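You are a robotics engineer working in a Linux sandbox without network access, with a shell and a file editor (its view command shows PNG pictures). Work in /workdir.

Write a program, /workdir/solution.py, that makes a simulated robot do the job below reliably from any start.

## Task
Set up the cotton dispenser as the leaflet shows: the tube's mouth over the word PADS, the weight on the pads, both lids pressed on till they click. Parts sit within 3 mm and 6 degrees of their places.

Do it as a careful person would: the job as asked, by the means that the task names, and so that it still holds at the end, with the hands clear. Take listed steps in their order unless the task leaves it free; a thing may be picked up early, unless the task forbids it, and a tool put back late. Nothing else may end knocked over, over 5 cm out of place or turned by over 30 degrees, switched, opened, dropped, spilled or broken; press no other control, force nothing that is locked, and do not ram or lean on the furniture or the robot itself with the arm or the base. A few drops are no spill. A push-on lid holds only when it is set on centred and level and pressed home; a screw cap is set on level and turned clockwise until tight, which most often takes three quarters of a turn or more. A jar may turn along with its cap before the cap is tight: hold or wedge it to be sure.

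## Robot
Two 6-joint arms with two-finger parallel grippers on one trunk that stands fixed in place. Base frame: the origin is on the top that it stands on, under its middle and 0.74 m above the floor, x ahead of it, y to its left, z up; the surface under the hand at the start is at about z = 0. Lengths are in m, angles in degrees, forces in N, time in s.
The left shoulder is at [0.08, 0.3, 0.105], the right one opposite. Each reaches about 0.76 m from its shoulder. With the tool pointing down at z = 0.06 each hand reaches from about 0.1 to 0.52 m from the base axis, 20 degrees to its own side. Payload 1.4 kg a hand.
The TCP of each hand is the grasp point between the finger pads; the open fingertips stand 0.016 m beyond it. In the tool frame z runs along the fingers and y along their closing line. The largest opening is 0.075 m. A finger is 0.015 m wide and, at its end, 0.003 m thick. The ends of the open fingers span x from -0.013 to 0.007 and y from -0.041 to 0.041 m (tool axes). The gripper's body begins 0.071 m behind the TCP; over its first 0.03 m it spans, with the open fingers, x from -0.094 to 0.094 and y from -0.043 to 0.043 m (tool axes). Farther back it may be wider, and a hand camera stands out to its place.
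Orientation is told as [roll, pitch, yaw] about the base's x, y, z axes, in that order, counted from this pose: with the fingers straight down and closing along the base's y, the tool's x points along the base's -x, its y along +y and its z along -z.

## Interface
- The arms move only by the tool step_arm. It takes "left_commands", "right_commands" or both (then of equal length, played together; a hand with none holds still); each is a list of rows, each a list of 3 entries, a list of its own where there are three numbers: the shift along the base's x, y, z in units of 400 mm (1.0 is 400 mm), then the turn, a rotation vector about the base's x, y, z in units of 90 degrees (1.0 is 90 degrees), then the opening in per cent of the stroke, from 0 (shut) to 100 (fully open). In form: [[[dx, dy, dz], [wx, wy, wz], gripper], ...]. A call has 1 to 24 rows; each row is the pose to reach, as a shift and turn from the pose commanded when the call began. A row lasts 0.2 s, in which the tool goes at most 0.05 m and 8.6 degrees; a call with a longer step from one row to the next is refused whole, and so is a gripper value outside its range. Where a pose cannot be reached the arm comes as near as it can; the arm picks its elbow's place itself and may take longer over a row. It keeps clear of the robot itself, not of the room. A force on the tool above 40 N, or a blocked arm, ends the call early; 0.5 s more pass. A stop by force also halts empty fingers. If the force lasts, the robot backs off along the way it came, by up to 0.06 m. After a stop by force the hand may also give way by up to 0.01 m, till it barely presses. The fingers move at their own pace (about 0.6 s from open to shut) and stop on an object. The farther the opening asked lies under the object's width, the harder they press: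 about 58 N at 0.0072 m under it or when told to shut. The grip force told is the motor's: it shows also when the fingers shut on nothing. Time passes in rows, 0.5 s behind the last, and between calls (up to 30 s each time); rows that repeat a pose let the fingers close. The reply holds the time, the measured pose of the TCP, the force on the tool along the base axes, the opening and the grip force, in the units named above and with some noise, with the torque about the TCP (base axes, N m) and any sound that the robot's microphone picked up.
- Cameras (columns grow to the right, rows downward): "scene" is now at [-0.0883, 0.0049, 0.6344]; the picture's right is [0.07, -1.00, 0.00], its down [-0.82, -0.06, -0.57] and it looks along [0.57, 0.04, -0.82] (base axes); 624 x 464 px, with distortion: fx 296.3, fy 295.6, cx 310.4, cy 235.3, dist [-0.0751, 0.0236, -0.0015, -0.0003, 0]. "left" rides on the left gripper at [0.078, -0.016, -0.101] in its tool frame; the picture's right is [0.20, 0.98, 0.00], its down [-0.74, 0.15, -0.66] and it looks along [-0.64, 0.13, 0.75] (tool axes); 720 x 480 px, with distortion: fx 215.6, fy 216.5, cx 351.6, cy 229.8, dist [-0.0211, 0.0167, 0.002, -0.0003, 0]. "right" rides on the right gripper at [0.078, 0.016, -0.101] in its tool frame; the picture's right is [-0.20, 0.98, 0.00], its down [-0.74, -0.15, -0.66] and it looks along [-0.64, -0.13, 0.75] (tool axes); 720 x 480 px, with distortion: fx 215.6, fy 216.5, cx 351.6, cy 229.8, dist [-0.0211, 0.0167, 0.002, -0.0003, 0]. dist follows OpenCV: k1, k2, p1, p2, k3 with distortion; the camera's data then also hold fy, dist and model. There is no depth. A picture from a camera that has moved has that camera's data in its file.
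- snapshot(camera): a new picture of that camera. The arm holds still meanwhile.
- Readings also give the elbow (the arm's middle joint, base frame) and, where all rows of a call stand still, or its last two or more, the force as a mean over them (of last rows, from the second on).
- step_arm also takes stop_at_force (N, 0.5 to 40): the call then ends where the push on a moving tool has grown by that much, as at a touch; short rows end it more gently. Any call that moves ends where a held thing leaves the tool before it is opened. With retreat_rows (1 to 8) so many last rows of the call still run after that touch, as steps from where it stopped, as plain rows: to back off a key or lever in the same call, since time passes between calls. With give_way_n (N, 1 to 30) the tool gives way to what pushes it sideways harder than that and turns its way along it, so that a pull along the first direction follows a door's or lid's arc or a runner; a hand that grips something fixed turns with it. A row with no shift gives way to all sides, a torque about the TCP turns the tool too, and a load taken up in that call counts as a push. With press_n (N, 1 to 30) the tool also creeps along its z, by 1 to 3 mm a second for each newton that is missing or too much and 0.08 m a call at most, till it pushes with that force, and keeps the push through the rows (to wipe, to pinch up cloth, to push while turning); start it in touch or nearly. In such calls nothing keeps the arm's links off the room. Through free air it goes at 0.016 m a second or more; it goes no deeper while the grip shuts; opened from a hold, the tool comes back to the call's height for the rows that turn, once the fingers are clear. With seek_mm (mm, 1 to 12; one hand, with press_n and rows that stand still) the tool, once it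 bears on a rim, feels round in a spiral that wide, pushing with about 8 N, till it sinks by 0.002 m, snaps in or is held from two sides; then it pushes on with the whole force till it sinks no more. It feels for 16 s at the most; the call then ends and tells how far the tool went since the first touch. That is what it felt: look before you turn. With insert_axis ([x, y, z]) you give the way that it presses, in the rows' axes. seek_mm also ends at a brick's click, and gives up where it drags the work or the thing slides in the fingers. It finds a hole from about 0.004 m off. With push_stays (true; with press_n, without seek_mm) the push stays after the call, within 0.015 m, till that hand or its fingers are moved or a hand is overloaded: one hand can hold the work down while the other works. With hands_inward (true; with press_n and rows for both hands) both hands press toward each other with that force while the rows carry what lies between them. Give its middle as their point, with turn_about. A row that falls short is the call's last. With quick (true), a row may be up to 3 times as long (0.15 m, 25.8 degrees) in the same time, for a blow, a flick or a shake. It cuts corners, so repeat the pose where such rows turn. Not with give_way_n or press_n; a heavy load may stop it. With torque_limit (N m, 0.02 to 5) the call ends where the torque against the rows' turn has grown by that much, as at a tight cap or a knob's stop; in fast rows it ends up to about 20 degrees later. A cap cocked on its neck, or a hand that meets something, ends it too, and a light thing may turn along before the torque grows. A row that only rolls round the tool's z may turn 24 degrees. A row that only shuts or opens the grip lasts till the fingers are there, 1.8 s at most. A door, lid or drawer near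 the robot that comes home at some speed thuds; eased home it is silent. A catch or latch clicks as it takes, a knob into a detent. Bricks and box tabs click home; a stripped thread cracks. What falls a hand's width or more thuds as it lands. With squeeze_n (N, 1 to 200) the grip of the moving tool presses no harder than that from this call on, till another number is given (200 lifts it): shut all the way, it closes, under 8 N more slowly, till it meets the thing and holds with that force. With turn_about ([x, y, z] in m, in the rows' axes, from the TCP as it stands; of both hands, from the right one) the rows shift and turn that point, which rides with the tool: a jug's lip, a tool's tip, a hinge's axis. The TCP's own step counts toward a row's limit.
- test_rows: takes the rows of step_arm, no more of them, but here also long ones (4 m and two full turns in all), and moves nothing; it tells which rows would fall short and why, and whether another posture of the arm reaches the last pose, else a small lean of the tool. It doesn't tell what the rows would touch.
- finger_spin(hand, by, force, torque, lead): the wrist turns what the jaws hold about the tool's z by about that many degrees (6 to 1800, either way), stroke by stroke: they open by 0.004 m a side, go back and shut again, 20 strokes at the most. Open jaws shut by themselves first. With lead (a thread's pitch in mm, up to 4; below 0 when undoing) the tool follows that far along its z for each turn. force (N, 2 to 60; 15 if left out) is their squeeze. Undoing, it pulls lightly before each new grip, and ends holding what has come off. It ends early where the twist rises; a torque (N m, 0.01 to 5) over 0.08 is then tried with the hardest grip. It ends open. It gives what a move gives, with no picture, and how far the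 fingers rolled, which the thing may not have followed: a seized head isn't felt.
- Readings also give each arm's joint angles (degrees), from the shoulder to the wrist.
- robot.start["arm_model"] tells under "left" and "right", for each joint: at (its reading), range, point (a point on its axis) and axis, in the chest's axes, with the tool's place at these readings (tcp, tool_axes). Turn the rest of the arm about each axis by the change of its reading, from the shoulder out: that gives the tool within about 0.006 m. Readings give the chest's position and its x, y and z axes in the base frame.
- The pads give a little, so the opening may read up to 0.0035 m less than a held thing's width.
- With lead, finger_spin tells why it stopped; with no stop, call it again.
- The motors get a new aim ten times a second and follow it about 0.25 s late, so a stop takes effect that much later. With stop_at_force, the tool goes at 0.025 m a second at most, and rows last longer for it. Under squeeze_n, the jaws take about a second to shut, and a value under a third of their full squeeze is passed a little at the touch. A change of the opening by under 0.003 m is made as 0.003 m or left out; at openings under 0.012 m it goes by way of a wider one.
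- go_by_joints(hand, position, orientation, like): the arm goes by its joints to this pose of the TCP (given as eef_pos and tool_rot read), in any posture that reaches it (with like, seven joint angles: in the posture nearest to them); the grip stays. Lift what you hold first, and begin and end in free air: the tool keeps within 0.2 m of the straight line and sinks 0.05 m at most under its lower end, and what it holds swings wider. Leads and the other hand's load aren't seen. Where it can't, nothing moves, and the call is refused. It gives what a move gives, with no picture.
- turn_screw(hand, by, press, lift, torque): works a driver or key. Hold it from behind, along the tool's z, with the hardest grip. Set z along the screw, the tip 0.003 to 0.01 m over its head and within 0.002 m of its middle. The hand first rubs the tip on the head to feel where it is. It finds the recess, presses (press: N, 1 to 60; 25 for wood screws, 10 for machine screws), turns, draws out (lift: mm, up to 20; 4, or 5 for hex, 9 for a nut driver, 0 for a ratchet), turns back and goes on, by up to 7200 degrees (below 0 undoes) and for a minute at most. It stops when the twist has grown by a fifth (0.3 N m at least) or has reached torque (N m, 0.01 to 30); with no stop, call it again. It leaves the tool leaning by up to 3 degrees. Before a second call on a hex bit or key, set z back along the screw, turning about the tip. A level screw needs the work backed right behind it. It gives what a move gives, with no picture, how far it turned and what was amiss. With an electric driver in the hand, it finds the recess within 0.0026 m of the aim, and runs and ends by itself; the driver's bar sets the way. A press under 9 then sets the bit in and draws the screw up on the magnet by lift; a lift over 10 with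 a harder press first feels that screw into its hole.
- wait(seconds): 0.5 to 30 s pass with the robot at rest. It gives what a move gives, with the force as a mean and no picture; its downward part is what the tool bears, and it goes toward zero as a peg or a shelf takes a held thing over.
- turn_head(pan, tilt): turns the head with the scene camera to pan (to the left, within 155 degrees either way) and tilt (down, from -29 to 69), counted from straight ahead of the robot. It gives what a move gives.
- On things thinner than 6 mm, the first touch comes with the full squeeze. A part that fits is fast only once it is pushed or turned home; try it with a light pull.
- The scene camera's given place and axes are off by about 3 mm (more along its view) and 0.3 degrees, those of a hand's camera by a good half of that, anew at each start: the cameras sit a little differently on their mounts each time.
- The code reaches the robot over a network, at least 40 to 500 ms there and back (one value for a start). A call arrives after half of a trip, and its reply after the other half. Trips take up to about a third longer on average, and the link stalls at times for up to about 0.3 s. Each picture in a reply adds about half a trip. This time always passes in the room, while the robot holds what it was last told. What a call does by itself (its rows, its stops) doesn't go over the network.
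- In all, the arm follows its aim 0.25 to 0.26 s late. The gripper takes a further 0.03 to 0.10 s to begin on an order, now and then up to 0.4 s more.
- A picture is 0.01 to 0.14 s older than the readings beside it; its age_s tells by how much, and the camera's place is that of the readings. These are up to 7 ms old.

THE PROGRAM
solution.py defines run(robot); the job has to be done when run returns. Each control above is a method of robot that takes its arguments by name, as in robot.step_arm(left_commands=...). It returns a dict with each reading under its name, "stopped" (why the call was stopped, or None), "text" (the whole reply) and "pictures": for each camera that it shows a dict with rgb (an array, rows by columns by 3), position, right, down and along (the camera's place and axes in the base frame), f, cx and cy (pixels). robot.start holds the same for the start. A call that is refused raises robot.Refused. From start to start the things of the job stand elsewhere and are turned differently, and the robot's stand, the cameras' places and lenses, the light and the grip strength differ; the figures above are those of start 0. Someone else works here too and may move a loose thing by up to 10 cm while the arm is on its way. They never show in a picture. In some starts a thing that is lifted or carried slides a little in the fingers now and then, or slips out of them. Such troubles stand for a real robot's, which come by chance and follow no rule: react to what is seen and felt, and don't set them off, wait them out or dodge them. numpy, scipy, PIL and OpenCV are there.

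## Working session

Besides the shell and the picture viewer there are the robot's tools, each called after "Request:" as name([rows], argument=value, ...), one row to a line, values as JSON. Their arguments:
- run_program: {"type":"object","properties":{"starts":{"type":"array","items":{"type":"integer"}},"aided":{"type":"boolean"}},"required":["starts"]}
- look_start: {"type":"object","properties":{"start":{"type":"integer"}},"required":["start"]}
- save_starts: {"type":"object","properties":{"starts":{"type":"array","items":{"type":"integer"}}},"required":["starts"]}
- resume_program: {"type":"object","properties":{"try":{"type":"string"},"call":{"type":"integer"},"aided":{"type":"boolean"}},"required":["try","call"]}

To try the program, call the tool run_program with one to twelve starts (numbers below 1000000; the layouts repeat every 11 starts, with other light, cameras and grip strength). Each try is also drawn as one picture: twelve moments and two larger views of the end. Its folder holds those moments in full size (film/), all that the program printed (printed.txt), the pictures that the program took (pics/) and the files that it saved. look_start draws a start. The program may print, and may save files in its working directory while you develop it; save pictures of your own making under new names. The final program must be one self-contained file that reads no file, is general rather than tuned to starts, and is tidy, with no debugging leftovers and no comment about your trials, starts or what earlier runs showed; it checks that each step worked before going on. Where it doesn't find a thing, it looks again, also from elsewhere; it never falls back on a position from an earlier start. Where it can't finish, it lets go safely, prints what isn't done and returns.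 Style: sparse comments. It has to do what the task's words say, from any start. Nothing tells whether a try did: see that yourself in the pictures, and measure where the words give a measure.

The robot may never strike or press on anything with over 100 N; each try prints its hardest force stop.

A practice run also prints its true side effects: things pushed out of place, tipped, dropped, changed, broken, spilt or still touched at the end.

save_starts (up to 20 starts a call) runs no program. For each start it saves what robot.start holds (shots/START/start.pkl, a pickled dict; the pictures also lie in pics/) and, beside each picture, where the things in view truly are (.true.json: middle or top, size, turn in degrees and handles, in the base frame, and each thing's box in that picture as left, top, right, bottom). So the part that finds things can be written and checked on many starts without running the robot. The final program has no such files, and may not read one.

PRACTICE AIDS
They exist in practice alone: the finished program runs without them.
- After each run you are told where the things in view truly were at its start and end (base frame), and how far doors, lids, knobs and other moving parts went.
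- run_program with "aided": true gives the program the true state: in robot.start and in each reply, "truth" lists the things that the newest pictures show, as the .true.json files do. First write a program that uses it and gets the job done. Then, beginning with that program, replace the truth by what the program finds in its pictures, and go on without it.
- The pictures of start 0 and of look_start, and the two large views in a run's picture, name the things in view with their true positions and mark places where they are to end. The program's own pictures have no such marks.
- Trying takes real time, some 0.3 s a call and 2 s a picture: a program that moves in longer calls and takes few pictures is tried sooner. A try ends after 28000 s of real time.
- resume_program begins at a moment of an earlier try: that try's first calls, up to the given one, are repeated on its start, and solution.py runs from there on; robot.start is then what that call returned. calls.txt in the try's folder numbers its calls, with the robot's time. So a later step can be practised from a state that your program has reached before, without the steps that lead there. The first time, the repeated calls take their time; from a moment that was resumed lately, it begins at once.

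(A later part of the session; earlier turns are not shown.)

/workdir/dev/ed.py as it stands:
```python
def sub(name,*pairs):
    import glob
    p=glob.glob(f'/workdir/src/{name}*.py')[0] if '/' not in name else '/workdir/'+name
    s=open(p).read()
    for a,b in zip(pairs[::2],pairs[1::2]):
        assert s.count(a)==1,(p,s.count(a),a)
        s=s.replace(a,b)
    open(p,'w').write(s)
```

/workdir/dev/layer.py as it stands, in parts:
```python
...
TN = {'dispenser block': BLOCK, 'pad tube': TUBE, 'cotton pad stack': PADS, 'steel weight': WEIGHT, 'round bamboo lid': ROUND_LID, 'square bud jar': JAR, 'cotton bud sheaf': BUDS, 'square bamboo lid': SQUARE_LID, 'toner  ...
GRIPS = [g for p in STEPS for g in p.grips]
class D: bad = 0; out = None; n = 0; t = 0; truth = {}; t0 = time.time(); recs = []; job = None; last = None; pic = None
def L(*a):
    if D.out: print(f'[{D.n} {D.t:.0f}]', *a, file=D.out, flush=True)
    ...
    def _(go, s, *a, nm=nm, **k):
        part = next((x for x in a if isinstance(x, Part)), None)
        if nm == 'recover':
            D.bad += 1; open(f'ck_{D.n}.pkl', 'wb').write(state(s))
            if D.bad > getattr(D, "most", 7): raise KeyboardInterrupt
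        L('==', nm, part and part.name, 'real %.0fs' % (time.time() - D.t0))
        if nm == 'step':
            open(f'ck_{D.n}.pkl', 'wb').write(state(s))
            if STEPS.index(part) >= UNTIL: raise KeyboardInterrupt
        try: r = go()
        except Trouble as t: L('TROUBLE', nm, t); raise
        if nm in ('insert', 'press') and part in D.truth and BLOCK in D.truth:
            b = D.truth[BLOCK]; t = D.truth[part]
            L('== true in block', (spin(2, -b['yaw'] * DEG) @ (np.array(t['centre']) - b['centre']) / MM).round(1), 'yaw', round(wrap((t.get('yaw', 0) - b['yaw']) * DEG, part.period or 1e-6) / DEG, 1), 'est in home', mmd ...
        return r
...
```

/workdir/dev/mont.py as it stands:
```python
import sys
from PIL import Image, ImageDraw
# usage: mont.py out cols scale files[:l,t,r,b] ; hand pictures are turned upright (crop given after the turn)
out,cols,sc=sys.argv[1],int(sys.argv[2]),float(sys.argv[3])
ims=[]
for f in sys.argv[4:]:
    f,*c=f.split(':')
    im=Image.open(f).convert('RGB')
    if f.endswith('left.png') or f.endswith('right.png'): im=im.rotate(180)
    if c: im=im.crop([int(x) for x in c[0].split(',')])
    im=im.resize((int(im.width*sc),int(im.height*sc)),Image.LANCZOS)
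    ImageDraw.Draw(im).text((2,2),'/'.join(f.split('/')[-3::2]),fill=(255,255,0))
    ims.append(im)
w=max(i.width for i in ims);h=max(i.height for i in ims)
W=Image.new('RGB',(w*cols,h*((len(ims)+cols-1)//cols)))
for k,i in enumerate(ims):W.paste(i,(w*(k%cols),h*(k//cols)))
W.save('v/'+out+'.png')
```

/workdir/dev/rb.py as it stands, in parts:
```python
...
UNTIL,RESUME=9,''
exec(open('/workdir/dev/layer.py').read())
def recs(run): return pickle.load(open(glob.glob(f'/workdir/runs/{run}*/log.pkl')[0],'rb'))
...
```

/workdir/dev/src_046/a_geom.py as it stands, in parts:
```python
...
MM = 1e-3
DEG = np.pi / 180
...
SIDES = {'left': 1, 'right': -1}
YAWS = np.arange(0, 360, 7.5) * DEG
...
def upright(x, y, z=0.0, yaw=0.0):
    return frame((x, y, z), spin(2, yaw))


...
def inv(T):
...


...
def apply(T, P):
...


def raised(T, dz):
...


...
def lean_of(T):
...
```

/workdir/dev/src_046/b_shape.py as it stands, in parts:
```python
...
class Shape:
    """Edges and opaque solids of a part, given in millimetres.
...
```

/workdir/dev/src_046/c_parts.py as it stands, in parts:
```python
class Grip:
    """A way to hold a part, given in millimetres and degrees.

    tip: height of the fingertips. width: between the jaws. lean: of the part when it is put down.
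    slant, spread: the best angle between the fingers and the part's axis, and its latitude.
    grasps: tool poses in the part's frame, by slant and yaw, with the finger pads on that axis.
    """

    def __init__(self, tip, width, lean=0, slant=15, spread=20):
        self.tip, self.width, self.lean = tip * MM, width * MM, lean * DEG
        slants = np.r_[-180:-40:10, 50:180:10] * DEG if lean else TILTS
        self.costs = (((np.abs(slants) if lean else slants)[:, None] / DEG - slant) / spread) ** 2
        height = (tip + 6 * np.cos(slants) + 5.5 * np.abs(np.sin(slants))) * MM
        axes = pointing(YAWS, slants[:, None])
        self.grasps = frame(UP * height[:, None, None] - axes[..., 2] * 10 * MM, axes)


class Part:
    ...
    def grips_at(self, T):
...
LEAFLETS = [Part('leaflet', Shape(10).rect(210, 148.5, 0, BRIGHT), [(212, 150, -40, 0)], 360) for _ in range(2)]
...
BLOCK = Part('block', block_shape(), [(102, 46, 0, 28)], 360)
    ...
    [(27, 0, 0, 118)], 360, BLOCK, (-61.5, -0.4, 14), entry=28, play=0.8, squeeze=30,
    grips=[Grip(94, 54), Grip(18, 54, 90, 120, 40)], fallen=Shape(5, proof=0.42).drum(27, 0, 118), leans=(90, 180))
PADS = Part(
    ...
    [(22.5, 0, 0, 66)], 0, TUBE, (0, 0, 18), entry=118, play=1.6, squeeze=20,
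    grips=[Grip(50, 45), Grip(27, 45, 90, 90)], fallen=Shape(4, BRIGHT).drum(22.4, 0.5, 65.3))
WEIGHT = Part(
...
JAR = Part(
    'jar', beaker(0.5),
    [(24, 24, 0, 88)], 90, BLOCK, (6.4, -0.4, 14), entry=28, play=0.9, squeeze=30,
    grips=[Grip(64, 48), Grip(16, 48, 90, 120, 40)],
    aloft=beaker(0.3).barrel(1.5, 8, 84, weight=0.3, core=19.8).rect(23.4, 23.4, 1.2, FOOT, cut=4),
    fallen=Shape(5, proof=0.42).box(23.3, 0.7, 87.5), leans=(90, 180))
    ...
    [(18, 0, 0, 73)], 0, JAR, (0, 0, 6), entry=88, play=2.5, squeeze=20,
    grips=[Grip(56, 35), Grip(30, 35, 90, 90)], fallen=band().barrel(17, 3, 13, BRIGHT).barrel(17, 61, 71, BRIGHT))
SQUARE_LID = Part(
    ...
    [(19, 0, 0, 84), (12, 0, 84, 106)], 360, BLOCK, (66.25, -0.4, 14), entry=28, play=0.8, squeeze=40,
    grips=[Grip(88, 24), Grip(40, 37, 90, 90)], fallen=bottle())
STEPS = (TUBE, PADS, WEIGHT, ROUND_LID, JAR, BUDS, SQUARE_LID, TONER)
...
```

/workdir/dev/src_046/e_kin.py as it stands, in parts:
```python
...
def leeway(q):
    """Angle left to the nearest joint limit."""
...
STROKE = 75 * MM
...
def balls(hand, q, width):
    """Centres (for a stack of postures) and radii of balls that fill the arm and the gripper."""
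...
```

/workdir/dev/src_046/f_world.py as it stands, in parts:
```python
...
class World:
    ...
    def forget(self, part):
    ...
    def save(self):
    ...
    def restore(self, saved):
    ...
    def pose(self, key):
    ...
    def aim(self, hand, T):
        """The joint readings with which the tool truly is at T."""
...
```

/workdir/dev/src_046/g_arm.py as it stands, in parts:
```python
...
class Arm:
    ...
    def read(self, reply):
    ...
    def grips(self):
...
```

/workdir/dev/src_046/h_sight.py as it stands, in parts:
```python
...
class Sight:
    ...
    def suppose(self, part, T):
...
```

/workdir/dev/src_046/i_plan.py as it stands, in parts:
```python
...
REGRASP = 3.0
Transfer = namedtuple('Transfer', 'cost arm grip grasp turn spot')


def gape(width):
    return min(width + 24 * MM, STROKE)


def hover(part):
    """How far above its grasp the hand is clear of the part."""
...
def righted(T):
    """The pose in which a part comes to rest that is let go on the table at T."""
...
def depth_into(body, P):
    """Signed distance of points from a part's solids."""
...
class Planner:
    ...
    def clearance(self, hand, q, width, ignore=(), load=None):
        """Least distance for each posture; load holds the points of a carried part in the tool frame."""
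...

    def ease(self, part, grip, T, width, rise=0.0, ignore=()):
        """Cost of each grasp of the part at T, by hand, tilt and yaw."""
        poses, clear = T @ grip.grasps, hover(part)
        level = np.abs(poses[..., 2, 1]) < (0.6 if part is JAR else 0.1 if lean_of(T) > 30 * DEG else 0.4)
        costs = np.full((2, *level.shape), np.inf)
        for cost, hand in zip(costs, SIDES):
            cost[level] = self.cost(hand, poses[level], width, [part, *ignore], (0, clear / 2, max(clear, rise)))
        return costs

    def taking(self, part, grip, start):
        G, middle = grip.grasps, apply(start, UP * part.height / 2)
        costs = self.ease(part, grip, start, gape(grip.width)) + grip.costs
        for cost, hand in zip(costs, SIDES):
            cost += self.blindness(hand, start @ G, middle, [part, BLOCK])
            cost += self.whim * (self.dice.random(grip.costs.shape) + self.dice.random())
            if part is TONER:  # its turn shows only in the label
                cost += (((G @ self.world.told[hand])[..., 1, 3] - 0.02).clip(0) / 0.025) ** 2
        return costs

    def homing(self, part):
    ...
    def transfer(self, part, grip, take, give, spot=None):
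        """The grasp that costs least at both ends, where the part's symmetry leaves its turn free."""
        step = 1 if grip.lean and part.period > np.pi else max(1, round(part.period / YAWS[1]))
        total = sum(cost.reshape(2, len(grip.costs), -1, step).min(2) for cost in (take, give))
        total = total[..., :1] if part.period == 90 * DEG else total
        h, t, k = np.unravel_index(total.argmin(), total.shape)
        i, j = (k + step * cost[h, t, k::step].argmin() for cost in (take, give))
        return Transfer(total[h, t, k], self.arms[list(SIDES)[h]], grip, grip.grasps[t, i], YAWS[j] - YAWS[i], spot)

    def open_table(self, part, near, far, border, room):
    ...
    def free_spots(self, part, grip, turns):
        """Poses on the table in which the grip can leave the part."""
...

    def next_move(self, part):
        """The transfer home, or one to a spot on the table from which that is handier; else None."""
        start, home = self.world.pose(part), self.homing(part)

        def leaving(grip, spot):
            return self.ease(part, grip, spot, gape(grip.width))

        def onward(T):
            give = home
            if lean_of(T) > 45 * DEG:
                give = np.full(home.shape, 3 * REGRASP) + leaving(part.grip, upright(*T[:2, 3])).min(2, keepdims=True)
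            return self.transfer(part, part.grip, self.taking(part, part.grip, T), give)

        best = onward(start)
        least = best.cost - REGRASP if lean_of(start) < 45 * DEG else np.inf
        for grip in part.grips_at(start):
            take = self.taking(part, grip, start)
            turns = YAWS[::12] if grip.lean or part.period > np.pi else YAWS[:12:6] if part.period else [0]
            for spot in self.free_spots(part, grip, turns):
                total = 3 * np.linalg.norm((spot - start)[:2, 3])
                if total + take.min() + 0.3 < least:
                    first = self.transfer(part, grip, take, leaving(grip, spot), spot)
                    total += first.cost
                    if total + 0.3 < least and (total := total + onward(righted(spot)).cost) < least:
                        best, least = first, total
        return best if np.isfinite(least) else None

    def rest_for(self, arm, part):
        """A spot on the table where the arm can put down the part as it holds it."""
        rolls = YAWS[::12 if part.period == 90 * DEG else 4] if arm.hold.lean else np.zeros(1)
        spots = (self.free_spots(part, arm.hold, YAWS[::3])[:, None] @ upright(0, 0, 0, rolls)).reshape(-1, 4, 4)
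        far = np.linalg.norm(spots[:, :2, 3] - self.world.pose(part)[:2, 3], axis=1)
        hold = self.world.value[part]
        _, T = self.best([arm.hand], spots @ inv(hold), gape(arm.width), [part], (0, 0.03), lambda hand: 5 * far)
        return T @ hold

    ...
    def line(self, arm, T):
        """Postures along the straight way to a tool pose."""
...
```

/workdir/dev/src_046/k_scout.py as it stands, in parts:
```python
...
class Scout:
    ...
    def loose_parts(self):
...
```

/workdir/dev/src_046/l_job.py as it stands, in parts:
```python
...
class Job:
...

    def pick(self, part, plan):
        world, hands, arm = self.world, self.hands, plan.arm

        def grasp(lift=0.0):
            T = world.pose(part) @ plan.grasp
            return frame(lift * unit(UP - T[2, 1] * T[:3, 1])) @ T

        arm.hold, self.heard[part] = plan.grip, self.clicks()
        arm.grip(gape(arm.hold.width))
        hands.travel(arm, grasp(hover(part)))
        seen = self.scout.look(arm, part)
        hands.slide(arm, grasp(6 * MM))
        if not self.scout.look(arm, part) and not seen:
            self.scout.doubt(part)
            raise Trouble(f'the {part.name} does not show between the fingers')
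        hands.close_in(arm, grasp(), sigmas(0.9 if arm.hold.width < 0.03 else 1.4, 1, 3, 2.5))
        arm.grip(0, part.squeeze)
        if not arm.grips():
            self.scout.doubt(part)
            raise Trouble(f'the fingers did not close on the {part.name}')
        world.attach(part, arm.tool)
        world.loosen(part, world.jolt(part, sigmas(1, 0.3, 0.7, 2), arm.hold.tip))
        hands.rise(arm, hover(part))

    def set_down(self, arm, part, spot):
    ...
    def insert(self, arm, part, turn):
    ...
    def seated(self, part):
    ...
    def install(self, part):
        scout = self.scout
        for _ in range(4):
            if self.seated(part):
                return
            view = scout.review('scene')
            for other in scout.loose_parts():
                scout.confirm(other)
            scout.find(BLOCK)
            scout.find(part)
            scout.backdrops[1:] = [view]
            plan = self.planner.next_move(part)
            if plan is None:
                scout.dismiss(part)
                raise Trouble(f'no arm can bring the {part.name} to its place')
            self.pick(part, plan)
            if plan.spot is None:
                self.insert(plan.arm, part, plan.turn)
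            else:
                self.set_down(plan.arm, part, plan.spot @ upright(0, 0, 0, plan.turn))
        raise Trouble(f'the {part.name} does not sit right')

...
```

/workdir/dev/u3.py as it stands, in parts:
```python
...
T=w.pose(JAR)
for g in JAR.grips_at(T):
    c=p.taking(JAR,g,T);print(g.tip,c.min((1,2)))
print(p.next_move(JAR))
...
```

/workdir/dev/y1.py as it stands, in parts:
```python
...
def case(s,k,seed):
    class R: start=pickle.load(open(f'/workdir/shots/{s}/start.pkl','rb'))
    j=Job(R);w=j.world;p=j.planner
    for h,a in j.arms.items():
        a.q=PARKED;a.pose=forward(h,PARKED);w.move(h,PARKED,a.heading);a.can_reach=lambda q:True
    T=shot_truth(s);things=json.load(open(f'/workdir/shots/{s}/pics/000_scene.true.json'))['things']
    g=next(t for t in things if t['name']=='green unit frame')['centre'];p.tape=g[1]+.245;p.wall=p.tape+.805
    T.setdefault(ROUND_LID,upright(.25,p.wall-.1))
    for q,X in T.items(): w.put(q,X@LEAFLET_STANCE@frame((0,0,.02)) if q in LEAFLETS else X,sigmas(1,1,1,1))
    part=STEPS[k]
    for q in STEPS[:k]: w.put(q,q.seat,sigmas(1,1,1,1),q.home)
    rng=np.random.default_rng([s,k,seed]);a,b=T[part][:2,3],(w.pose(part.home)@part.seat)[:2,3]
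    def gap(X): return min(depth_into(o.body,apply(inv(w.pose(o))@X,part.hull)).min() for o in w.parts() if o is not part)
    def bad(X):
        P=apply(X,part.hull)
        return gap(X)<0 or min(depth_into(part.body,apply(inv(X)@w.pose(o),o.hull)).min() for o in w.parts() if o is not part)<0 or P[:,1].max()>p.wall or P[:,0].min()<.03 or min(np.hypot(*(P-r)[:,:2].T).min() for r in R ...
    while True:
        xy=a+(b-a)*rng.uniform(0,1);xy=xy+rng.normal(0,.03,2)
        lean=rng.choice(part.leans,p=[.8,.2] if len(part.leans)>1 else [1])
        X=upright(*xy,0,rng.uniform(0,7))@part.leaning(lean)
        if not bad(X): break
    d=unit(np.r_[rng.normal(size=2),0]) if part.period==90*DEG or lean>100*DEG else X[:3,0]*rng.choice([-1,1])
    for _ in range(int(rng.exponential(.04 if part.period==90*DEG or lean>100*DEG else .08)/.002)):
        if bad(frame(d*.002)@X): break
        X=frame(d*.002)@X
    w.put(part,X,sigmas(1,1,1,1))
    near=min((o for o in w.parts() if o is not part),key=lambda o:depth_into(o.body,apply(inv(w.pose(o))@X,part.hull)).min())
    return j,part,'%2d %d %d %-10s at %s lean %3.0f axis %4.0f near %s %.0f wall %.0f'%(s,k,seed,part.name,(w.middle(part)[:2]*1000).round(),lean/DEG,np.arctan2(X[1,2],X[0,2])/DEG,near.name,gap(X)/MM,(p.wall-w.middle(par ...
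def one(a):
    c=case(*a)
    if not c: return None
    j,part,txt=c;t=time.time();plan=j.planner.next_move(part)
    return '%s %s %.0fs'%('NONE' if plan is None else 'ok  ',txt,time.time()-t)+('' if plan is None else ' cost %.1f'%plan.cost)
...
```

```bash
cd /workdir && python - <<'E'
import sys; sys.path.insert(0,'dev')
from ed import sub
s=open('src/i_plan.py').read()
a=s.index("    def next_move(self, part):");b=s.index("    def rest_for(")
s=s[:a]+'''    def shift(self, part, onward, least=np.inf):
        """The transfer to a spot on the table that costs least with the onward cost from there; else None."""
        start, best = self.world.pose(part), None
        for grip in part.grips_at(start):
            take = self.taking(part, grip, start)
            turns = YAWS[::12] if grip.lean or part.period > np.pi else YAWS[:12:6] if part.period else [0]
            for spot in self.free_spots(part, grip, turns):
                total = 3 * np.linalg.norm((spot - start)[:2, 3])
                if total + take.min() + 0.3 < least:
                    first = self.transfer(part, grip, take, self.ease(part, grip, spot, gape(grip.width)), spot)
                    total += first.cost
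                    if total + 0.3 < least and (total := total + onward(righted(spot))) < least:
                        best, least = first, total
        return best

    def next_move(self, part):
        """The transfer home, or one to a spot on the table from which that is handier; else None."""
        start, grip, home = self.world.pose(part), part.grip, self.homing(part)

        def onward(T):
            give = home
            if lean_of(T) > 45 * DEG:
                standing = self.ease(part, grip, upright(*T[:2, 3]), gape(grip.width))
                give = np.full(home.shape, 3 * REGRASP) + standing.min(2, keepdims=True)
            return self.transfer(part, grip, self.taking(part, grip, T), give)

        direct = onward(start)
        least = direct.cost - REGRASP if lean_of(start) < 45 * DEG else np.inf
        return self.shift(part, lambda T: onward(T).cost, least) or (direct if np.isfinite(least) else None)

    def make_room(self, part, loose):
        """The transfer that takes one of the loose parts out of the way, if they bar the part's move; else None."""
        world, saved, middle = self.world, self.world.save(), self.world.middle(part)

        def crowding(T):
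            return 200 * max(0.22 - np.hypot(*T[:2, 3] - middle[:2]), 0)

        for other in sorted(set(loose) - {part, BLOCK}, key=lambda other: -crowding(world.pose(other))):
            world.forget(other)
            if self.next_move(part):
                world.restore(saved)
                return self.shift(other, crowding)
        world.restore(saved)
        return None

'''+s[b:]
open('src/i_plan.py','w').write(s)
sub('i_', "'cost arm grip grasp turn spot'", "'cost part arm grip grasp turn spot'",
"""        return Transfer(total[h, t, k], self.arms[list(SIDES)[h]], grip, grip.grasps[t, i], YAWS[j] - YAWS[i], spot)
""", """        arm = self.arms[list(SIDES)[h]]
        return Transfer(total[h, t, k], part, arm, grip, grip.grasps[t, i], YAWS[j] - YAWS[i], spot)
""",
'''    def ease(self, part, grip, T, width, rise=0.0, ignore=()):
        """Cost of each grasp of the part at T, by hand, tilt and yaw."""
        poses, clear = T @ grip.grasps, hover(part)
        level = np.abs(poses[..., 2, 1]) < (0.6 if part is JAR else 0.1 if lean_of(T) > 30 * DEG else 0.4)
''', '''    def ease(self, part, grip, T, width, rise=0.0, ignore=(), slope=0.12):
        """Cost of each grasp of the part at T, by hand, tilt and yaw; slope limits that of the jaws' closing line."""
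        poses, clear = T @ grip.grasps, hover(part)
        level = np.abs(poses[..., 2, 1]) < slope
''',
"""        costs = self.ease(part, grip, start, gape(grip.width)) + grip.costs
""", """        costs = self.ease(part, grip, start, gape(grip.width), slope=0.6)
        costs += grip.costs + ((start @ G)[..., 2, 1] / 0.15) ** 2
""")
sub('l_', """    def pick(self, part, plan):
        world, hands, arm = self.world, self.hands, plan.arm
""", """    def pick(self, plan):
        world, hands, arm, part = self.world, self.hands, plan.arm, plan.part
""", """        for _ in range(4):
            if self.seated(part):""", """        for _ in range(5):
            if self.seated(part):""",
"plan = self.planner.next_move(part)\n", "plan = self.planner.next_move(part) or self.planner.make_room(part, scout.loose_parts())\n",
"self.pick(part, plan)", "self.pick(plan)",
"self.set_down(plan.arm, part, plan.spot", "self.set_down(plan.arm, plan.part, plan.spot")
E
python - <<'E'
s=open('/workdir/dev/u3.py').read()
s=s[:s.index("for g in JAR.grips_at(T):\n    c=p.taking(JAR,g,T);print(g.tip);")]
s+='''
def pr(m): print(m and (m.part.name,round(m.cost,1),m.arm.hand,m.grip.tip,m.spot is not None and (m.spot[:3,3]*1000).round()))
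for _ in range(4):
    t=time.time();m=p.next_move(JAR) or p.make_room(JAR,sc.loose_parts());pr(m);print(time.time()-t)
    if not m or m.spot is None: break
    s.suppose(m.part,m.spot@upright(0,0,0,m.turn))
'''
open('/workdir/dev/u3.py','w').write(s)
E
export OMP_NUM_THREADS=1 OPENBLAS_NUM_THREADS=1; python dev/u3.py | tail -9
```

```text
None
('toner', np.float64(2.9), 'left', 0.088, array([320., 307.,   0.]))
34.5047652721405
('jar', np.float64(6.5), 'right', 0.016, array([320., -49.,  24.]))
4.947782516479492
('jar', np.float64(5.7), 'right', 0.064, array([320., -53.,   0.]))
6.288516998291016
('jar', np.float64(0.6), 'right', 0.064, False)
0.3021121025085449
```

```bash
cd /workdir && python - <<'E'
import sys; sys.path.insert(0,'dev')
from ed import sub
sub('i_', """        for other in sorted(set(loose) - {part, BLOCK}, key=lambda other: -crowding(world.pose(other))):
""", """        near = [other for other in loose if other not in (part, BLOCK) and crowding(world.pose(other))]
        for other in sorted(near, key=lambda other: -crowding(world.pose(other))):
""")
s=open('dev/y1.py').read()
s=s.replace("j,part,txt=c;t=time.time();plan=j.planner.next_move(part)","""j,part,txt=c;t=time.time();p=j.planner;fs=p.free_spots;rng=np.random.default_rng(0)
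    if part.height<.04 and len(sys.argv)<3: return None
    p.free_spots=lambda *a:rng.permutation(fs(*a))[:12]
    plan=p.next_move(part);del p.free_spots
    plan=plan or p.next_move(part) or p.make_room(part,j.scout.loose_parts())
    if plan: txt+=' %s roll %.0f'%(plan.part.name*(plan.part is not part),np.arcsin((j.world.pose(plan.part)@plan.grasp)[2,1])/DEG)""")
open('dev/y1.py','w').write(s)
E
export OMP_NUM_THREADS=1 OPENBLAS_NUM_THREADS=1; time timeout 560 python dev/y1.py 5 > /tmp/y1.txt; wc -l /tmp/y1.txt; grep NONE /tmp/y1.txt; grep -v -e "roll -\?0 " -e NONE /tmp/y1.txt | wc -l;  grep -e "[a-z] roll" /tmp/y1.txt
```

```text
275 /tmp/y1.txt
NONE  1 7 0 toner      at [ 498. -181.] lean  90 axis    1 near leaflet 1 wall 676 0s
NONE  5 5 0 bud sheaf  at [ 406. -148.] lean  90 axis   87 near leaflet 2 wall 643 1s
NONE  6 1 0 pad stack  at [466. 297.] lean  90 axis   88 near leaflet 2 wall 198 0s
NONE 10 4 1 jar        at [295. 112.] lean 180 axis  -25 near block 0 wall 433 1s
NONE  5 1 2 pad stack  at [731. 267.] lean  90 axis  -94 near leaflet 179 wall 228 0s
NONE  9 7 2 toner      at [483. -71.] lean  90 axis  -87 near leaflet 1 wall 566 0s
NONE  5 7 3 toner      at [409. -82.] lean  90 axis   84 near leaflet 0 wall 577 0s
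NONE  3 7 4 toner      at [381.  88.] lean  90 axis  166 near block 1 wall 507 1s
NONE  9 1 4 pad stack  at [643. 455.] lean  90 axis  -55 near leaflet 199 wall 40 0s
78
ok    1 4 0 jar        at [ 438. -114.] lean  90 axis -115 near leaflet 2 wall 609 bud sheaf roll 0 15s cost 0.0
ok   10 0 0 tube       at [399. 311.] lean  90 axis  -66 near pad stack 16 wall 234 pad stack roll 0 4s cost 0.3
ok    3 0 1 tube       at [377. 347.] lean 180 axis -168 near block 1 wall 248 round lid roll 0 5s cost 0.1
ok   10 0 1 tube       at [317. 280.] lean  90 axis  -44 near block 8 wall 265 pad stack roll 0 4s cost 0.0
ok    3 0 2 tube       at [378. 397.] lean 180 axis   47 near pad stack 47 wall 198 round lid roll 0 5s cost 0.1
ok   10 0 2 tube       at [335. 282.] lean 180 axis  130 near block 30 wall 263 pad stack roll 0 4s cost 0.0
ok    3 0 3 tube       at [370. 351.] lean 180 axis   42 near block 5 wall 244 round lid roll 0 5s cost 0.1
ok   10 0 3 tube       at [313. 256.] lean 180 axis  140 near block 4 wall 289 pad stack roll 0 4s cost 0.1
ok    3 0 4 tube       at [314. 411.] lean 180 axis  115 near round lid 53 wall 184 round lid roll 0 4s cost 0.1
ok   10 0 4 tube       at [340. 279.] lean 180 axis  138 near block 29 wall 266 pad stack roll 0 4s cost 0.0
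real	5m29.652s
user	10m49.217s
sys	0m2.602s
```

```bash
cd /workdir && grep -o "roll -\?[0-9]*" /tmp/y1.txt | sed 's/-//' | sort | uniq -c; cat > dev/y2.py <<'E'
__name__='x';exec(open('/workdir/dev/y1.py').read())
for a in [(1,7,0),(5,5,0),(6,1,0),(10,4,1),(9,7,2),(5,7,3),(3,7,4)]:
    j,part,txt=case(*a);w,p=j.world,j.planner;T=w.pose(part);print(txt)
    for spare in (24,16,10):
        out=[]
        for g in part.grips_at(T):
            c=p.ease(part,g,T,g.width+spare*MM,slope=.6);h,t,k=np.unravel_index(c.argmin(),c.shape);G=T@g.grasps[t,k]
            out.append('%.1f roll %.0f tilt %.0f'%(c.min(),np.arcsin(G[2,1])/DEG,np.arcsin(G[2,0])/DEG))
        print('  ',spare,out)
E
python dev/y2.py
```

```text
    188 roll 0
     14 roll 15
      3 roll 22
      4 roll 23
      5 roll 30
     15 roll 7
     37 roll 8
 1 7 0 toner      at [ 498. -181.] lean  90 axis    1 near leaflet 1 wall 676
   24 ['inf roll 90 tilt 0', 'inf roll 90 tilt 0']
   16 ['inf roll 90 tilt 0', 'inf roll 90 tilt 0']
   10 ['inf roll 90 tilt 0', 'inf roll 90 tilt 0']
 5 5 0 bud sheaf  at [ 406. -148.] lean  90 axis   87 near leaflet 2 wall 643
   24 ['inf roll 90 tilt 0', 'inf roll 90 tilt 0']
   16 ['inf roll 90 tilt 0', 'inf roll 90 tilt 0']
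   10 ['inf roll 90 tilt 0', 'inf roll 90 tilt 0']
 6 1 0 pad stack  at [466. 297.] lean  90 axis   88 near leaflet 2 wall 198
   24 ['inf roll 90 tilt 0', 'inf roll 90 tilt 0']
   16 ['inf roll 90 tilt 0', 'inf roll 90 tilt 0']
   10 ['inf roll 90 tilt 0', 'inf roll 90 tilt 0']
10 4 1 jar        at [295. 112.] lean 180 axis  -25 near block 0 wall 433
   24 ['0.0 roll -0 tilt -50']
   16 ['0.0 roll -0 tilt -50']
   10 ['0.0 roll -0 tilt -50']
 9 7 2 toner      at [483. -71.] lean  90 axis  -87 near leaflet 1 wall 566
   24 ['inf roll 90 tilt 0', 'inf roll 90 tilt 0']
   16 ['inf roll 90 tilt 0', 'inf roll 90 tilt 0']
   10 ['inf roll 90 tilt 0', 'inf roll 90 tilt 0']
 5 7 3 toner      at [409. -82.] lean  90 axis   84 near leaflet 0 wall 577
   24 ['inf roll 90 tilt 0', 'inf roll 90 tilt 0']
   16 ['inf roll 90 tilt 0', 'inf roll 90 tilt 0']
   10 ['inf roll 90 tilt 0', 'inf roll 90 tilt 0']
 3 7 4 toner      at [381.  88.] lean  90 axis  166 near block 1 wall 507
   24 ['inf roll 90 tilt 0', 'inf roll 90 tilt 0']
   16 ['inf roll 90 tilt 0', 'inf roll 90 tilt 0']
   10 ['inf roll 90 tilt 0', '14.3 roll 30 tilt 0']
```

```bash
cd /workdir && sed -i 's/X@LEAFLET_STANCE@frame((0,0,.02))/X@frame((0,-.022,0))@LEAFLET_STANCE/' dev/y1.py && python dev/y2.py; python dev/mont.py a 2 1.6 runs/046_start153/pics/288_right.png:100,60,560,400 runs/046_start153/pics/282_left.png:100,60,560,400
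```

```text
 1 7 0 toner      at [ 498. -181.] lean  90 axis    1 near leaflet 1 wall 676
   24 ['inf roll 90 tilt 0', 'inf roll 90 tilt 0']
   16 ['inf roll 90 tilt 0', 'inf roll 90 tilt 0']
   10 ['inf roll 90 tilt 0', 'inf roll 90 tilt 0']
 5 5 0 bud sheaf  at [ 402. -148.] lean  90 axis   87 near leaflet 4 wall 643
   24 ['inf roll 90 tilt 0', 'inf roll 90 tilt 0']
   16 ['inf roll 90 tilt 0', 'inf roll 90 tilt 0']
   10 ['inf roll 90 tilt 0', 'inf roll 90 tilt 0']
 6 1 0 pad stack  at [468. 297.] lean  90 axis   88 near leaflet 1 wall 198
   24 ['inf roll 90 tilt 0', 'inf roll 90 tilt 0']
   16 ['inf roll 90 tilt 0', 'inf roll 90 tilt 0']
   10 ['inf roll 90 tilt 0', 'inf roll 90 tilt 0']
10 4 1 jar        at [295. 112.] lean 180 axis  -25 near block 0 wall 433
   24 ['0.0 roll -0 tilt -50']
   16 ['0.0 roll -0 tilt -50']
   10 ['0.0 roll -0 tilt -50']
 9 7 2 toner      at [483. -71.] lean  90 axis  -87 near leaflet 0 wall 566
   24 ['inf roll 90 tilt 0', 'inf roll 90 tilt 0']
   16 ['inf roll 90 tilt 0', 'inf roll 90 tilt 0']
   10 ['inf roll 90 tilt 0', 'inf roll 90 tilt 0']
 5 7 3 toner      at [407. -81.] lean  90 axis   84 near leaflet 1 wall 576
   24 ['inf roll 90 tilt 0', 'inf roll 90 tilt 0']
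   16 ['inf roll 90 tilt 0', 'inf roll 90 tilt 0']
   10 ['inf roll 90 tilt 0', 'inf roll 90 tilt 0']
 3 7 4 toner      at [381.  88.] lean  90 axis  166 near block 1 wall 507
   24 ['inf roll 90 tilt 0', 'inf roll 90 tilt 0']
   16 ['inf roll 90 tilt 0', 'inf roll 90 tilt 0']
   10 ['inf roll 90 tilt 0', '14.3 roll 30 tilt 0']
```

View /workdir/v/a.png

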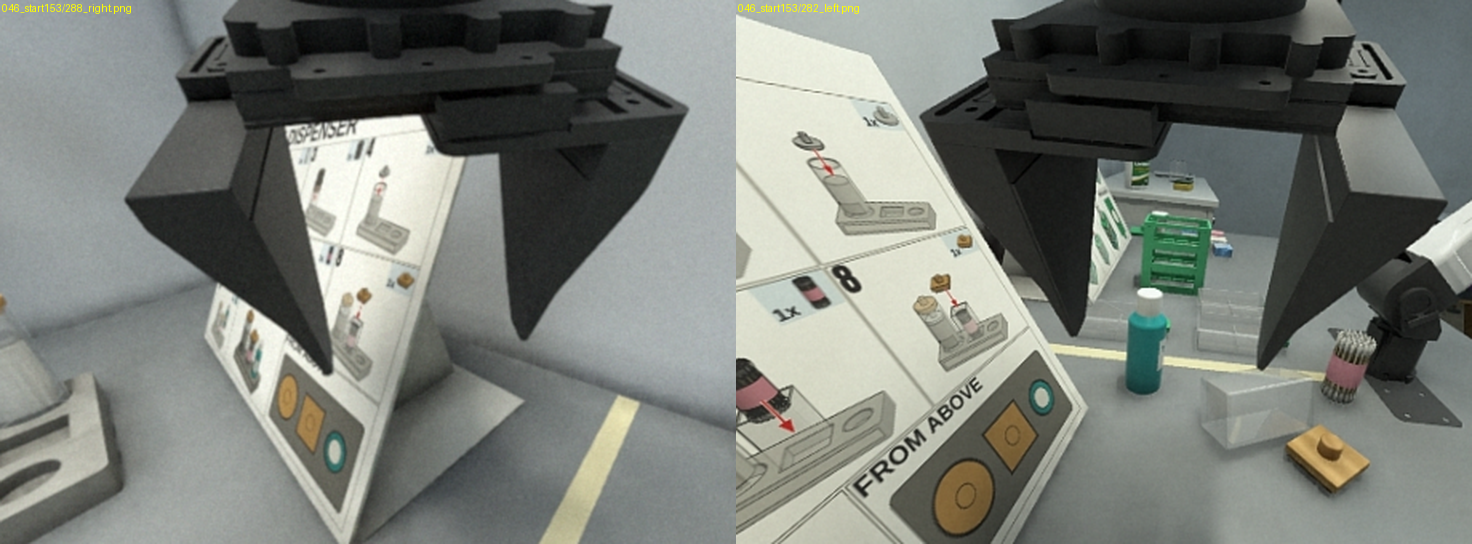

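```bash
cd /workdir && cat > dev/y3.py <<'E'
__name__='x';exec(open('/workdir/dev/y1.py').read())
for a in [(5,5,0),(6,1,0),(9,7,2)]:
    j,part,txt=case(*a);w,p=j.world,j.planner;T=w.pose(part);print(txt)
    g=part.grips[1]
    poses=(T@g.grasps).reshape(-1,4,4)
    for hand in SIDES:
        q=w.aim(hand,poses);ok=(leeway(q)>2.5*DEG)&(np.abs(poses[...,2,1])<.72)&(np.abs(poses[...,2,0])<.1)&(poses[:,0,2]>.2)
        for k in np.flatnonzero(ok):
          for wd in (gape(g.width),g.width+.01):
            qs=w.aim(hand,raised(poses[k],np.array([0,hover(part)/2,hover(part)])))
            P,r=balls(hand,qs[:1],wd);d=depth_into(LEAFLETS[0].body,apply(inv(w.pose(LEAFLETS[0])),P))[0]-r
            print(hand,'roll %.0f'%(np.arcsin(poses[k,2,1])/DEG),(qs[0]/DEG).round(),'lee',(leeway(qs)/DEG).round(),'gap',(p.clearance(hand,qs,wd,[part])*1000).round(),'ball',d.argmin(),'tipz %.0f'%(P[0,:,2].min()/MM))
E
python dev/y3.py
```

```text
 5 5 0 bud sheaf  at [ 402. -148.] lean  90 axis   87 near leaflet 4 wall 643
left roll 45 [-66.  60. -41. -44.  39. -36.] lee [29. 25. 20.] gap [ 1. 17. 28.] ball 12 tipz -7
left roll 45 [-66.  60. -41. -44.  39. -36.] lee [29. 25. 20.] gap [ 6. 18. 29.] ball 12 tipz -2
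left roll 38 [-65.  67. -57. -30.  32. -35.] lee [13.  4. -6.] gap [ 2. 13. 25.] ball 12 tipz -4
left roll 38 [-65.  67. -57. -30.  32. -35.] lee [13.  4. -6.] gap [ 5. 15. 27.] ball 12 tipz -0
right roll 45 [  28.   -2.   59.  -97.  -22. -113.] lee [5. 5. 5.] gap [ 1. 17. 28.] ball 12 tipz -7
right roll 45 [  28.   -2.   59.  -97.  -22. -113.] lee [5. 5. 5.] gap [ 6. 18. 29.] ball 12 tipz -2
right roll 38 [  26.   -1.   51.  -84.  -17. -114.] lee [4. 4. 4.] gap [ 2. 13. 24.] ball 12 tipz -4
right roll 38 [  26.   -1.   51.  -84.  -17. -114.] lee [4. 4. 4.] gap [ 5. 15. 26.] ball 12 tipz -0
right roll 30 [  24.    1.   44.  -73.  -13. -114.] lee [4. 4. 4.] gap [-1.  9. 20.] ball 12 tipz -1
right roll 30 [  24.    1.   44.  -73.  -13. -114.] lee [4. 4. 4.] gap [ 2. 13. 24.] ball 12 tipz 2
right roll 23 [  22.    5.   36.  -62.   -9. -114.] lee [4. 4. 4.] gap [-5.  6. 17.] ball 12 tipz 2
right roll 23 [  22.    5.   36.  -62.   -9. -114.] lee [4. 4. 4.] gap [-1. 10. 21.] ball 12 tipz 5
right roll 15 [  20.   10.   28.  -52.   -6. -113.] lee [5. 5. 5.] gap [-8.  3. 14.] ball 12 tipz 6
right roll 15 [  20.   10.   28.  -52.   -6. -113.] lee [5. 5. 5.] gap [-3.  8. 19.] ball 12 tipz 8
right roll -45 [ 43.   9.  44. -89. -30.  54.] lee [41. 43. 46.] gap [ 1. 17. 28.] ball 1 tipz -7
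right roll -45 [ 43.   9.  44. -89. -30.  54.] lee [41. 43. 46.] gap [ 6. 18. 29.] ball 1 tipz -2
right roll -38 [ 40.  10.  38. -77. -25.  53.] lee [47. 50. 52.] gap [ 2. 13. 24.] ball 1 tipz -4
right roll -38 [ 40.  10.  38. -77. -25.  53.] lee [47. 50. 52.] gap [ 5. 15. 26.] ball 1 tipz -0
right roll -30 [ 38.  12.  31. -67. -19.  53.] lee [54. 57. 55.] gap [-1.  9. 20.] ball 1 tipz -1
right roll -30 [ 38.  12.  31. -67. -19.  53.] lee [54. 57. 55.] gap [ 2. 13. 24.] ball 1 tipz 2
right roll -22 [ 36.  15.  24. -57. -14.  53.] lee [55. 50. 46.] gap [-5.  6. 17.] ball 1 tipz 2
right roll -22 [ 36.  15.  24. -57. -14.  53.] lee [55. 50. 46.] gap [-1. 10. 21.] ball 1 tipz 5
right roll -15 [ 33.  20.  16. -48.  -9.  54.] lee [46. 41. 37.] gap [-8.  3. 14.] ball 1 tipz 6
right roll -15 [ 33.  20.  16. -48.  -9.  54.] lee [46. 41. 37.] gap [-3.  8. 19.] ball 1 tipz 8
 6 1 0 pad stack  at [468. 297.] lean  90 axis   88 near leaflet 1 wall 198
left roll 45 [  -9.    6.   50. -100.    5.  -85.] lee [33. 33. 33.] gap [ 1. 13. 13.] ball 12 tipz -6
left roll 45 [  -9.    6.   50. -100.    5.  -85.] lee [33. 33. 33.] gap [ 5. 13. 13.] ball 12 tipz -1
left roll 38 [ -9.   7.  42. -86.   4. -84.] lee [34. 34. 34.] gap [ 2. 12. 12.] ball 12 tipz -3
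left roll 38 [ -9.   7.  42. -86.   4. -84.] lee [34. 34. 34.] gap [ 4. 12. 12.] ball 12 tipz 1
left roll 30 [ -8.  10.  34. -73.   3. -84.] lee [34. 34. 34.] gap [-3.  8. 12.] ball 12 tipz 1
left roll 30 [ -8.  10.  34. -73.   3. -84.] lee [34. 34. 34.] gap [ 1. 11. 12.] ball 12 tipz 4
left roll 23 [ -8.  14.  24. -61.   2. -84.] lee [34. 34. 34.] gap [-6.  4. 13.] ball 12 tipz 5
left roll 23 [ -8.  14.  24. -61.   2. -84.] lee [34. 34. 34.] gap [-2.  8. 13.] ball 12 tipz 8
left roll 15 [ -7.  20.  15. -49.   2. -84.] lee [34. 34. 34.] gap [-10.   1.  12.] ball 12 tipz 9
left roll 15 [ -7.  20.  15. -49.   2. -84.] lee [34. 34. 34.] gap [-5.  6. 15.] ball 12 tipz 11
left roll -45 [   9.    6.   49. -100.   -7.   83.] lee [35. 35. 35.] gap [-5. -4.  8.] ball 1 tipz -6
left roll -45 [   9.    6.   49. -100.   -7.   83.] lee [35. 35. 35.] gap [-5. -4.  8.] ball 1 tipz -1
left roll -38 [  8.   7.  42. -86.  -6.  82.] lee [36. 36. 36.] gap [-4.  1. 15.] ball 1 tipz -3
left roll -38 [  8.   7.  42. -86.  -6.  82.] lee [36. 36. 36.] gap [-4.  1. 15.] ball 1 tipz 1
left roll -30 [  8.  10.  33. -73.  -5.  82.] lee [36. 36. 36.] gap [-3.  8. 19.] ball 1 tipz 1
left roll -30 [  8.  10.  33. -73.  -5.  82.] lee [36. 36. 36.] gap [ 1.  8. 22.] ball 1 tipz 4
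left roll -22 [  7.  15.  24. -61.  -3.  82.] lee [36. 36. 36.] gap [-6.  4. 15.] ball 1 tipz 5
left roll -22 [  7.  15.  24. -61.  -3.  82.] lee [36. 36. 36.] gap [-2.  8. 19.] ball 1 tipz 8
left roll -15 [  6.  20.  14. -49.  -2.  82.] lee [36. 36. 36.] gap [-10.   1.  12.] ball 1 tipz 9
left roll -15 [  6.  20.  14. -49.  -2.  82.] lee [36. 36. 36.] gap [-5.  6. 16.] ball 1 tipz 11
 9 7 2 toner      at [483. -71.] lean  90 axis  -87 near leaflet 0 wall 566
left roll 30 [-51.  64. -54. -28.  24. -41.] lee [16.  7. -6.] gap [-4.  7. 19.] ball 13 tipz -1
left roll 30 [-51.  64. -54. -28.  24. -41.] lee [16.  7. -6.] gap [-1. 10. 22.] ball 13 tipz 3
left roll 37 [-52.  56. -37. -43.  30. -41.] lee [33. 29. 23.] gap [-1. 10. 22.] ball 13 tipz -4
left roll 37 [-52.  56. -37. -43.  30. -41.] lee [33. 29. 23.] gap [ 2. 13. 24.] ball 13 tipz 0
left roll 45 [-54.  53. -26. -56.  36. -43.] lee [44. 41. 38.] gap [ 1. 14. 25.] ball 13 tipz -7
left roll 45 [-54.  53. -26. -56.  36. -43.] lee [44. 41. 38.] gap [ 5. 16. 27.] ball 13 tipz -2
right roll -15 [ 37.  43. -22. -34.  -8.  57.] lee [32. 28. 23.] gap [-11.   1.  12.] ball 0 tipz 7
right roll -15 [ 37.  43. -22. -34.  -8.  57.] lee [32. 28. 23.] gap [-6.  5. 17.] ball 0 tipz 9
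right roll -22 [ 38.  38. -10. -47. -13.  57.] lee [45. 40. 36.] gap [-8.  3. 15.] ball 0 tipz 3
right roll -22 [ 38.  38. -10. -47. -13.  57.] lee [45. 40. 36.] gap [-4.  8. 19.] ball 0 tipz 6
right roll -30 [ 40.  33.   1. -59. -17.  57.] lee [57. 52. 48.] gap [-4.  7. 18.] ball 0 tipz -1
right roll -30 [ 40.  33.   1. -59. -17.  57.] lee [57. 52. 48.] gap [-1. 10. 21.] ball 0 tipz 3
right roll -38 [ 41.  30.  10. -71. -22.  58.] lee [60. 60. 60.] gap [-1. 10. 22.] ball 0 tipz -4
right roll -38 [ 41.  30.  10. -71. -22.  58.] lee [60. 60. 60.] gap [ 2. 13. 24.] ball 0 tipz 0
right roll -45 [ 43.  28.  18. -83. -27.  59.] lee [59. 59. 59.] gap [-5. 14. 25.] ball 0 tipz -7
right roll -45 [ 43.  28.  18. -83. -27.  59.] lee [59. 59. 59.] gap [-0. 16. 27.] ball 0 tipz -2
right roll 15 [  27.   33.   -4.  -43.   -6. -113.] lee [5. 5. 5.] gap [-11.   1.  12.] ball 13 tipz 7
right roll 15 [  27.   33.   -4.  -43.   -6. -113.] lee [5. 5. 5.] gap [-6.  5. 17.] ball 13 tipz 9
right roll 23 [  28.   28.    7.  -55.   -9. -113.] lee [5. 5. 5.] gap [-8.  3. 15.] ball 13 tipz 3
right roll 23 [  28.   28.    7.  -55.   -9. -113.] lee [5. 5. 5.] gap [-4.  8. 19.] ball 13 tipz 6
right roll 30 [  29.   23.   16.  -67.  -13. -113.] lee [5. 5. 5.] gap [-4.  7. 18.] ball 13 tipz -1
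right roll 30 [  29.   23.   16.  -67.  -13. -113.] lee [5. 5. 5.] gap [-1. 10. 21.] ball 13 tipz 3
right roll 37 [  31.   21.   25.  -80.  -16. -113.] lee [5. 5. 5.] gap [-1. 10. 22.] ball 13 tipz -4
right roll 37 [  31.   21.   25.  -80.  -16. -113.] lee [5. 5. 5.] gap [ 2. 13. 24.] ball 13 tipz 0
right roll 45 [  32.   19.   33.  -93.  -20. -111.] lee [7. 7. 7.] gap [ 1. 14. 25.] ball 13 tipz -7
right roll 45 [  32.   19.   33.  -93.  -20. -111.] lee [7. 7. 7.] gap [ 5. 16. 27.] ball 13 tipz -2
```

```bash
cd /workdir && python - <<'E'
import sys,re; sys.path.insert(0,'dev')
from ed import sub
sub('i_', """def gape(width):
    return min(width + 24 * MM, STROKE)


""", "", "slope=0.6", "slope=0.8")
for f in ('src/i_plan.py','src/l_job.py'):
    s=open(f).read()
    s=s.replace('gape(grip.width)','grip.gape').replace('gape(arm.width)','arm.hold.gape').replace('gape(arm.hold.width)','arm.hold.gape')
    open(f,'w').write(s)
sub('c_', """    slant, spread: the best angle between the fingers and the part's axis, and its latitude.
""", """    slant, spread: the best angle between the fingers and the part's axis, and its latitude.
    tight: the jaws open only a little, as a last resort for a part that has rolled against something.
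""", "slant=15, spread=20):", "slant=15, spread=20, tight=False):",
"""        slants = np.r_[-180""", """        self.gape = min((width + (10 if tight else 24)) * MM, STROKE)
        slants = np.r_[-180""", "/ spread) ** 2\n", "/ spread) ** 2 + 14 * tight\n",
"grips=[Grip(94, 54), Grip(18, 54, 90, 120, 40)], fallen=Shape(5, proof=0.42)", "grips=[Grip(94, 54), Grip(18, 54, 90, 120, 40), Grip(53, 54, 90, 90, tight=True)],\n    fallen=Shape(5, proof=0.42)",
"Grip(27, 45, 90, 90)], fallen", "Grip(27, 45, 90, 90), Grip(27, 45, 90, 90, tight=True)],\n    fallen",
"Grip(30, 35, 90, 90)], fallen", "Grip(30, 35, 90, 90), Grip(30, 35, 90, 90, tight=True)],\n    fallen",
"Grip(40, 37, 90, 90)], fallen", "Grip(40, 37, 90, 90), Grip(40, 37, 90, 90, tight=True)], fallen")
sub('l_', "        arm.grip(arm.hold.gape)\n        hands.travel", "        arm.grip(plan.grip.gape)\n        hands.travel")
s=open('dev/layer.py').read()
s=s.replace("GRIPS = [g for p in STEPS for g in p.grips]","GRIPS = [g for p in STEPS for g in p.grips[:2]] + [g for p in STEPS for g in p.grips[2:]]")
s=s.replace("part = next((x for x in a if isinstance(x, Part)), None)","part = a[0].part if nm == 'pick' else next((x for x in a if isinstance(x, Part)), None)\n        if nm == 'pick': L('plan', a[0].arm.hand, 'cost %.1f' % a[0].cost, 'grip', part.grips.index(a[0].grip), 'roll %.0f' % (np.arcsin((s.world.pose(part) @ a[0].grasp)[2, 1]) / DEG), a[0].spot is not None and a[0].spot[:3, 3])")
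open('dev/layer.py','w').write(s)
E
grep -n "gape" src/*.py; cat > dev/y2.py <<'E'
__name__='x';exec(open('/workdir/dev/y1.py').read())
for a in [(1,7,0),(5,5,0),(6,1,0),(9,7,2),(5,7,3),(3,7,4)]: print(one(a))
E
python dev/y2.py; ls runs/036_start106/; grep -n -e DROPPED -e TROUBLE -e "== " runs/036_start106/out.txt | head -20
```

```text
src/c_parts.py:12:        self.gape = min((width + (10 if tight else 24)) * MM, STROKE)
src/i_plan.py:102:        costs = self.ease(part, grip, start, grip.gape, slope=0.8)
src/i_plan.py:150:                    first = self.transfer(part, grip, take, self.ease(part, grip, spot, grip.gape), spot)
src/i_plan.py:163:                standing = self.ease(part, grip, upright(*T[:2, 3]), grip.gape)
src/i_plan.py:193:        _, T = self.best([arm.hand], spots @ inv(hold), arm.hold.gape, [part], (0, 0.03), lambda hand: 5 * far)
src/l_job.py:28:        arm.grip(plan.grip.gape)
src/l_job.py:50:        arm.grip(arm.hold.gape)
calls.txt
ck_100.pkl
ck_106.pkl
ck_111.pkl
ck_116.pkl
ck_168.pkl
ck_173.pkl
ck_287.pkl
ck_292.pkl
ck_324.pkl
ck_329.pkl
ck_430.pkl
ck_435.pkl
ck_462.pkl
ck_467.pkl
ck_487.pkl
ck_493.pkl
ck_532.pkl
ck_537.pkl
ck_564.pkl
ck_86.pkl
film
film.png
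log.pkl
out.txt
pics
printed.txt
solution.py
281:[86 231] == step tube real 496s
291:[87 231] == pick tube real 499s
305:[96 247] == insert tube real 522s
308:[98 249] !! DROPPED tube from [379. 406.  78.]
310:[100 253] TROUBLE insert practice drop
311:[100 253] TROUBLE step practice drop
312:[100 253] == recover None real 529s
316:[106 264] == step tube real 543s
348:[111 299] TROUBLE step no arm can bring the tube to its place
349:[111 299] == recover None real 649s
352:[116 310] == step tube real 663s
538:[168 572] TROUBLE step no arm can bring the tube to its place
539:[168 572] == recover None real 1369s
542:[173 582] == step tube real 1381s
843:[274 1024] == pick tube real 2098s
860:[287 1057] TROUBLE pick the fingers did not close on the tube
861:[287 1057] TROUBLE step the fingers did not close on the tube
862:[287 1057] == recover None real 2124s
865:[292 1066] == step tube real 2133s
971:[324 1171] TROUBLE step no arm can bring the tube to its placeTraceback (most recent call last):
  File "/workdir/dev/y2.py", line 1, in <module>
    __name__='x';exec(open('/workdir/dev/y1.py').read())
                 ~~~~^^^^^^^^^^^^^^^^^^^^^^^^^^^^^^^^^^^
  File "<string>", line 2, in <module>
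  File "<string>", line 2, in <module>
  File "/workdir/src/c_parts.py", line 104, in <module>
    grips=[Grip(94, 54), Grip(18, 54, 90, 120, 40), Grip(53, 54, 90, 90, tight=True)],
           ~~~~^^^^^^^^
  File "/workdir/src/c_parts.py", line 12, in __init__
    self.gape = min((width + (10 if tight else 24)) * MM, STROKE)
                                                          ^^^^^^
NameError: name 'STROKE' is not defined
```

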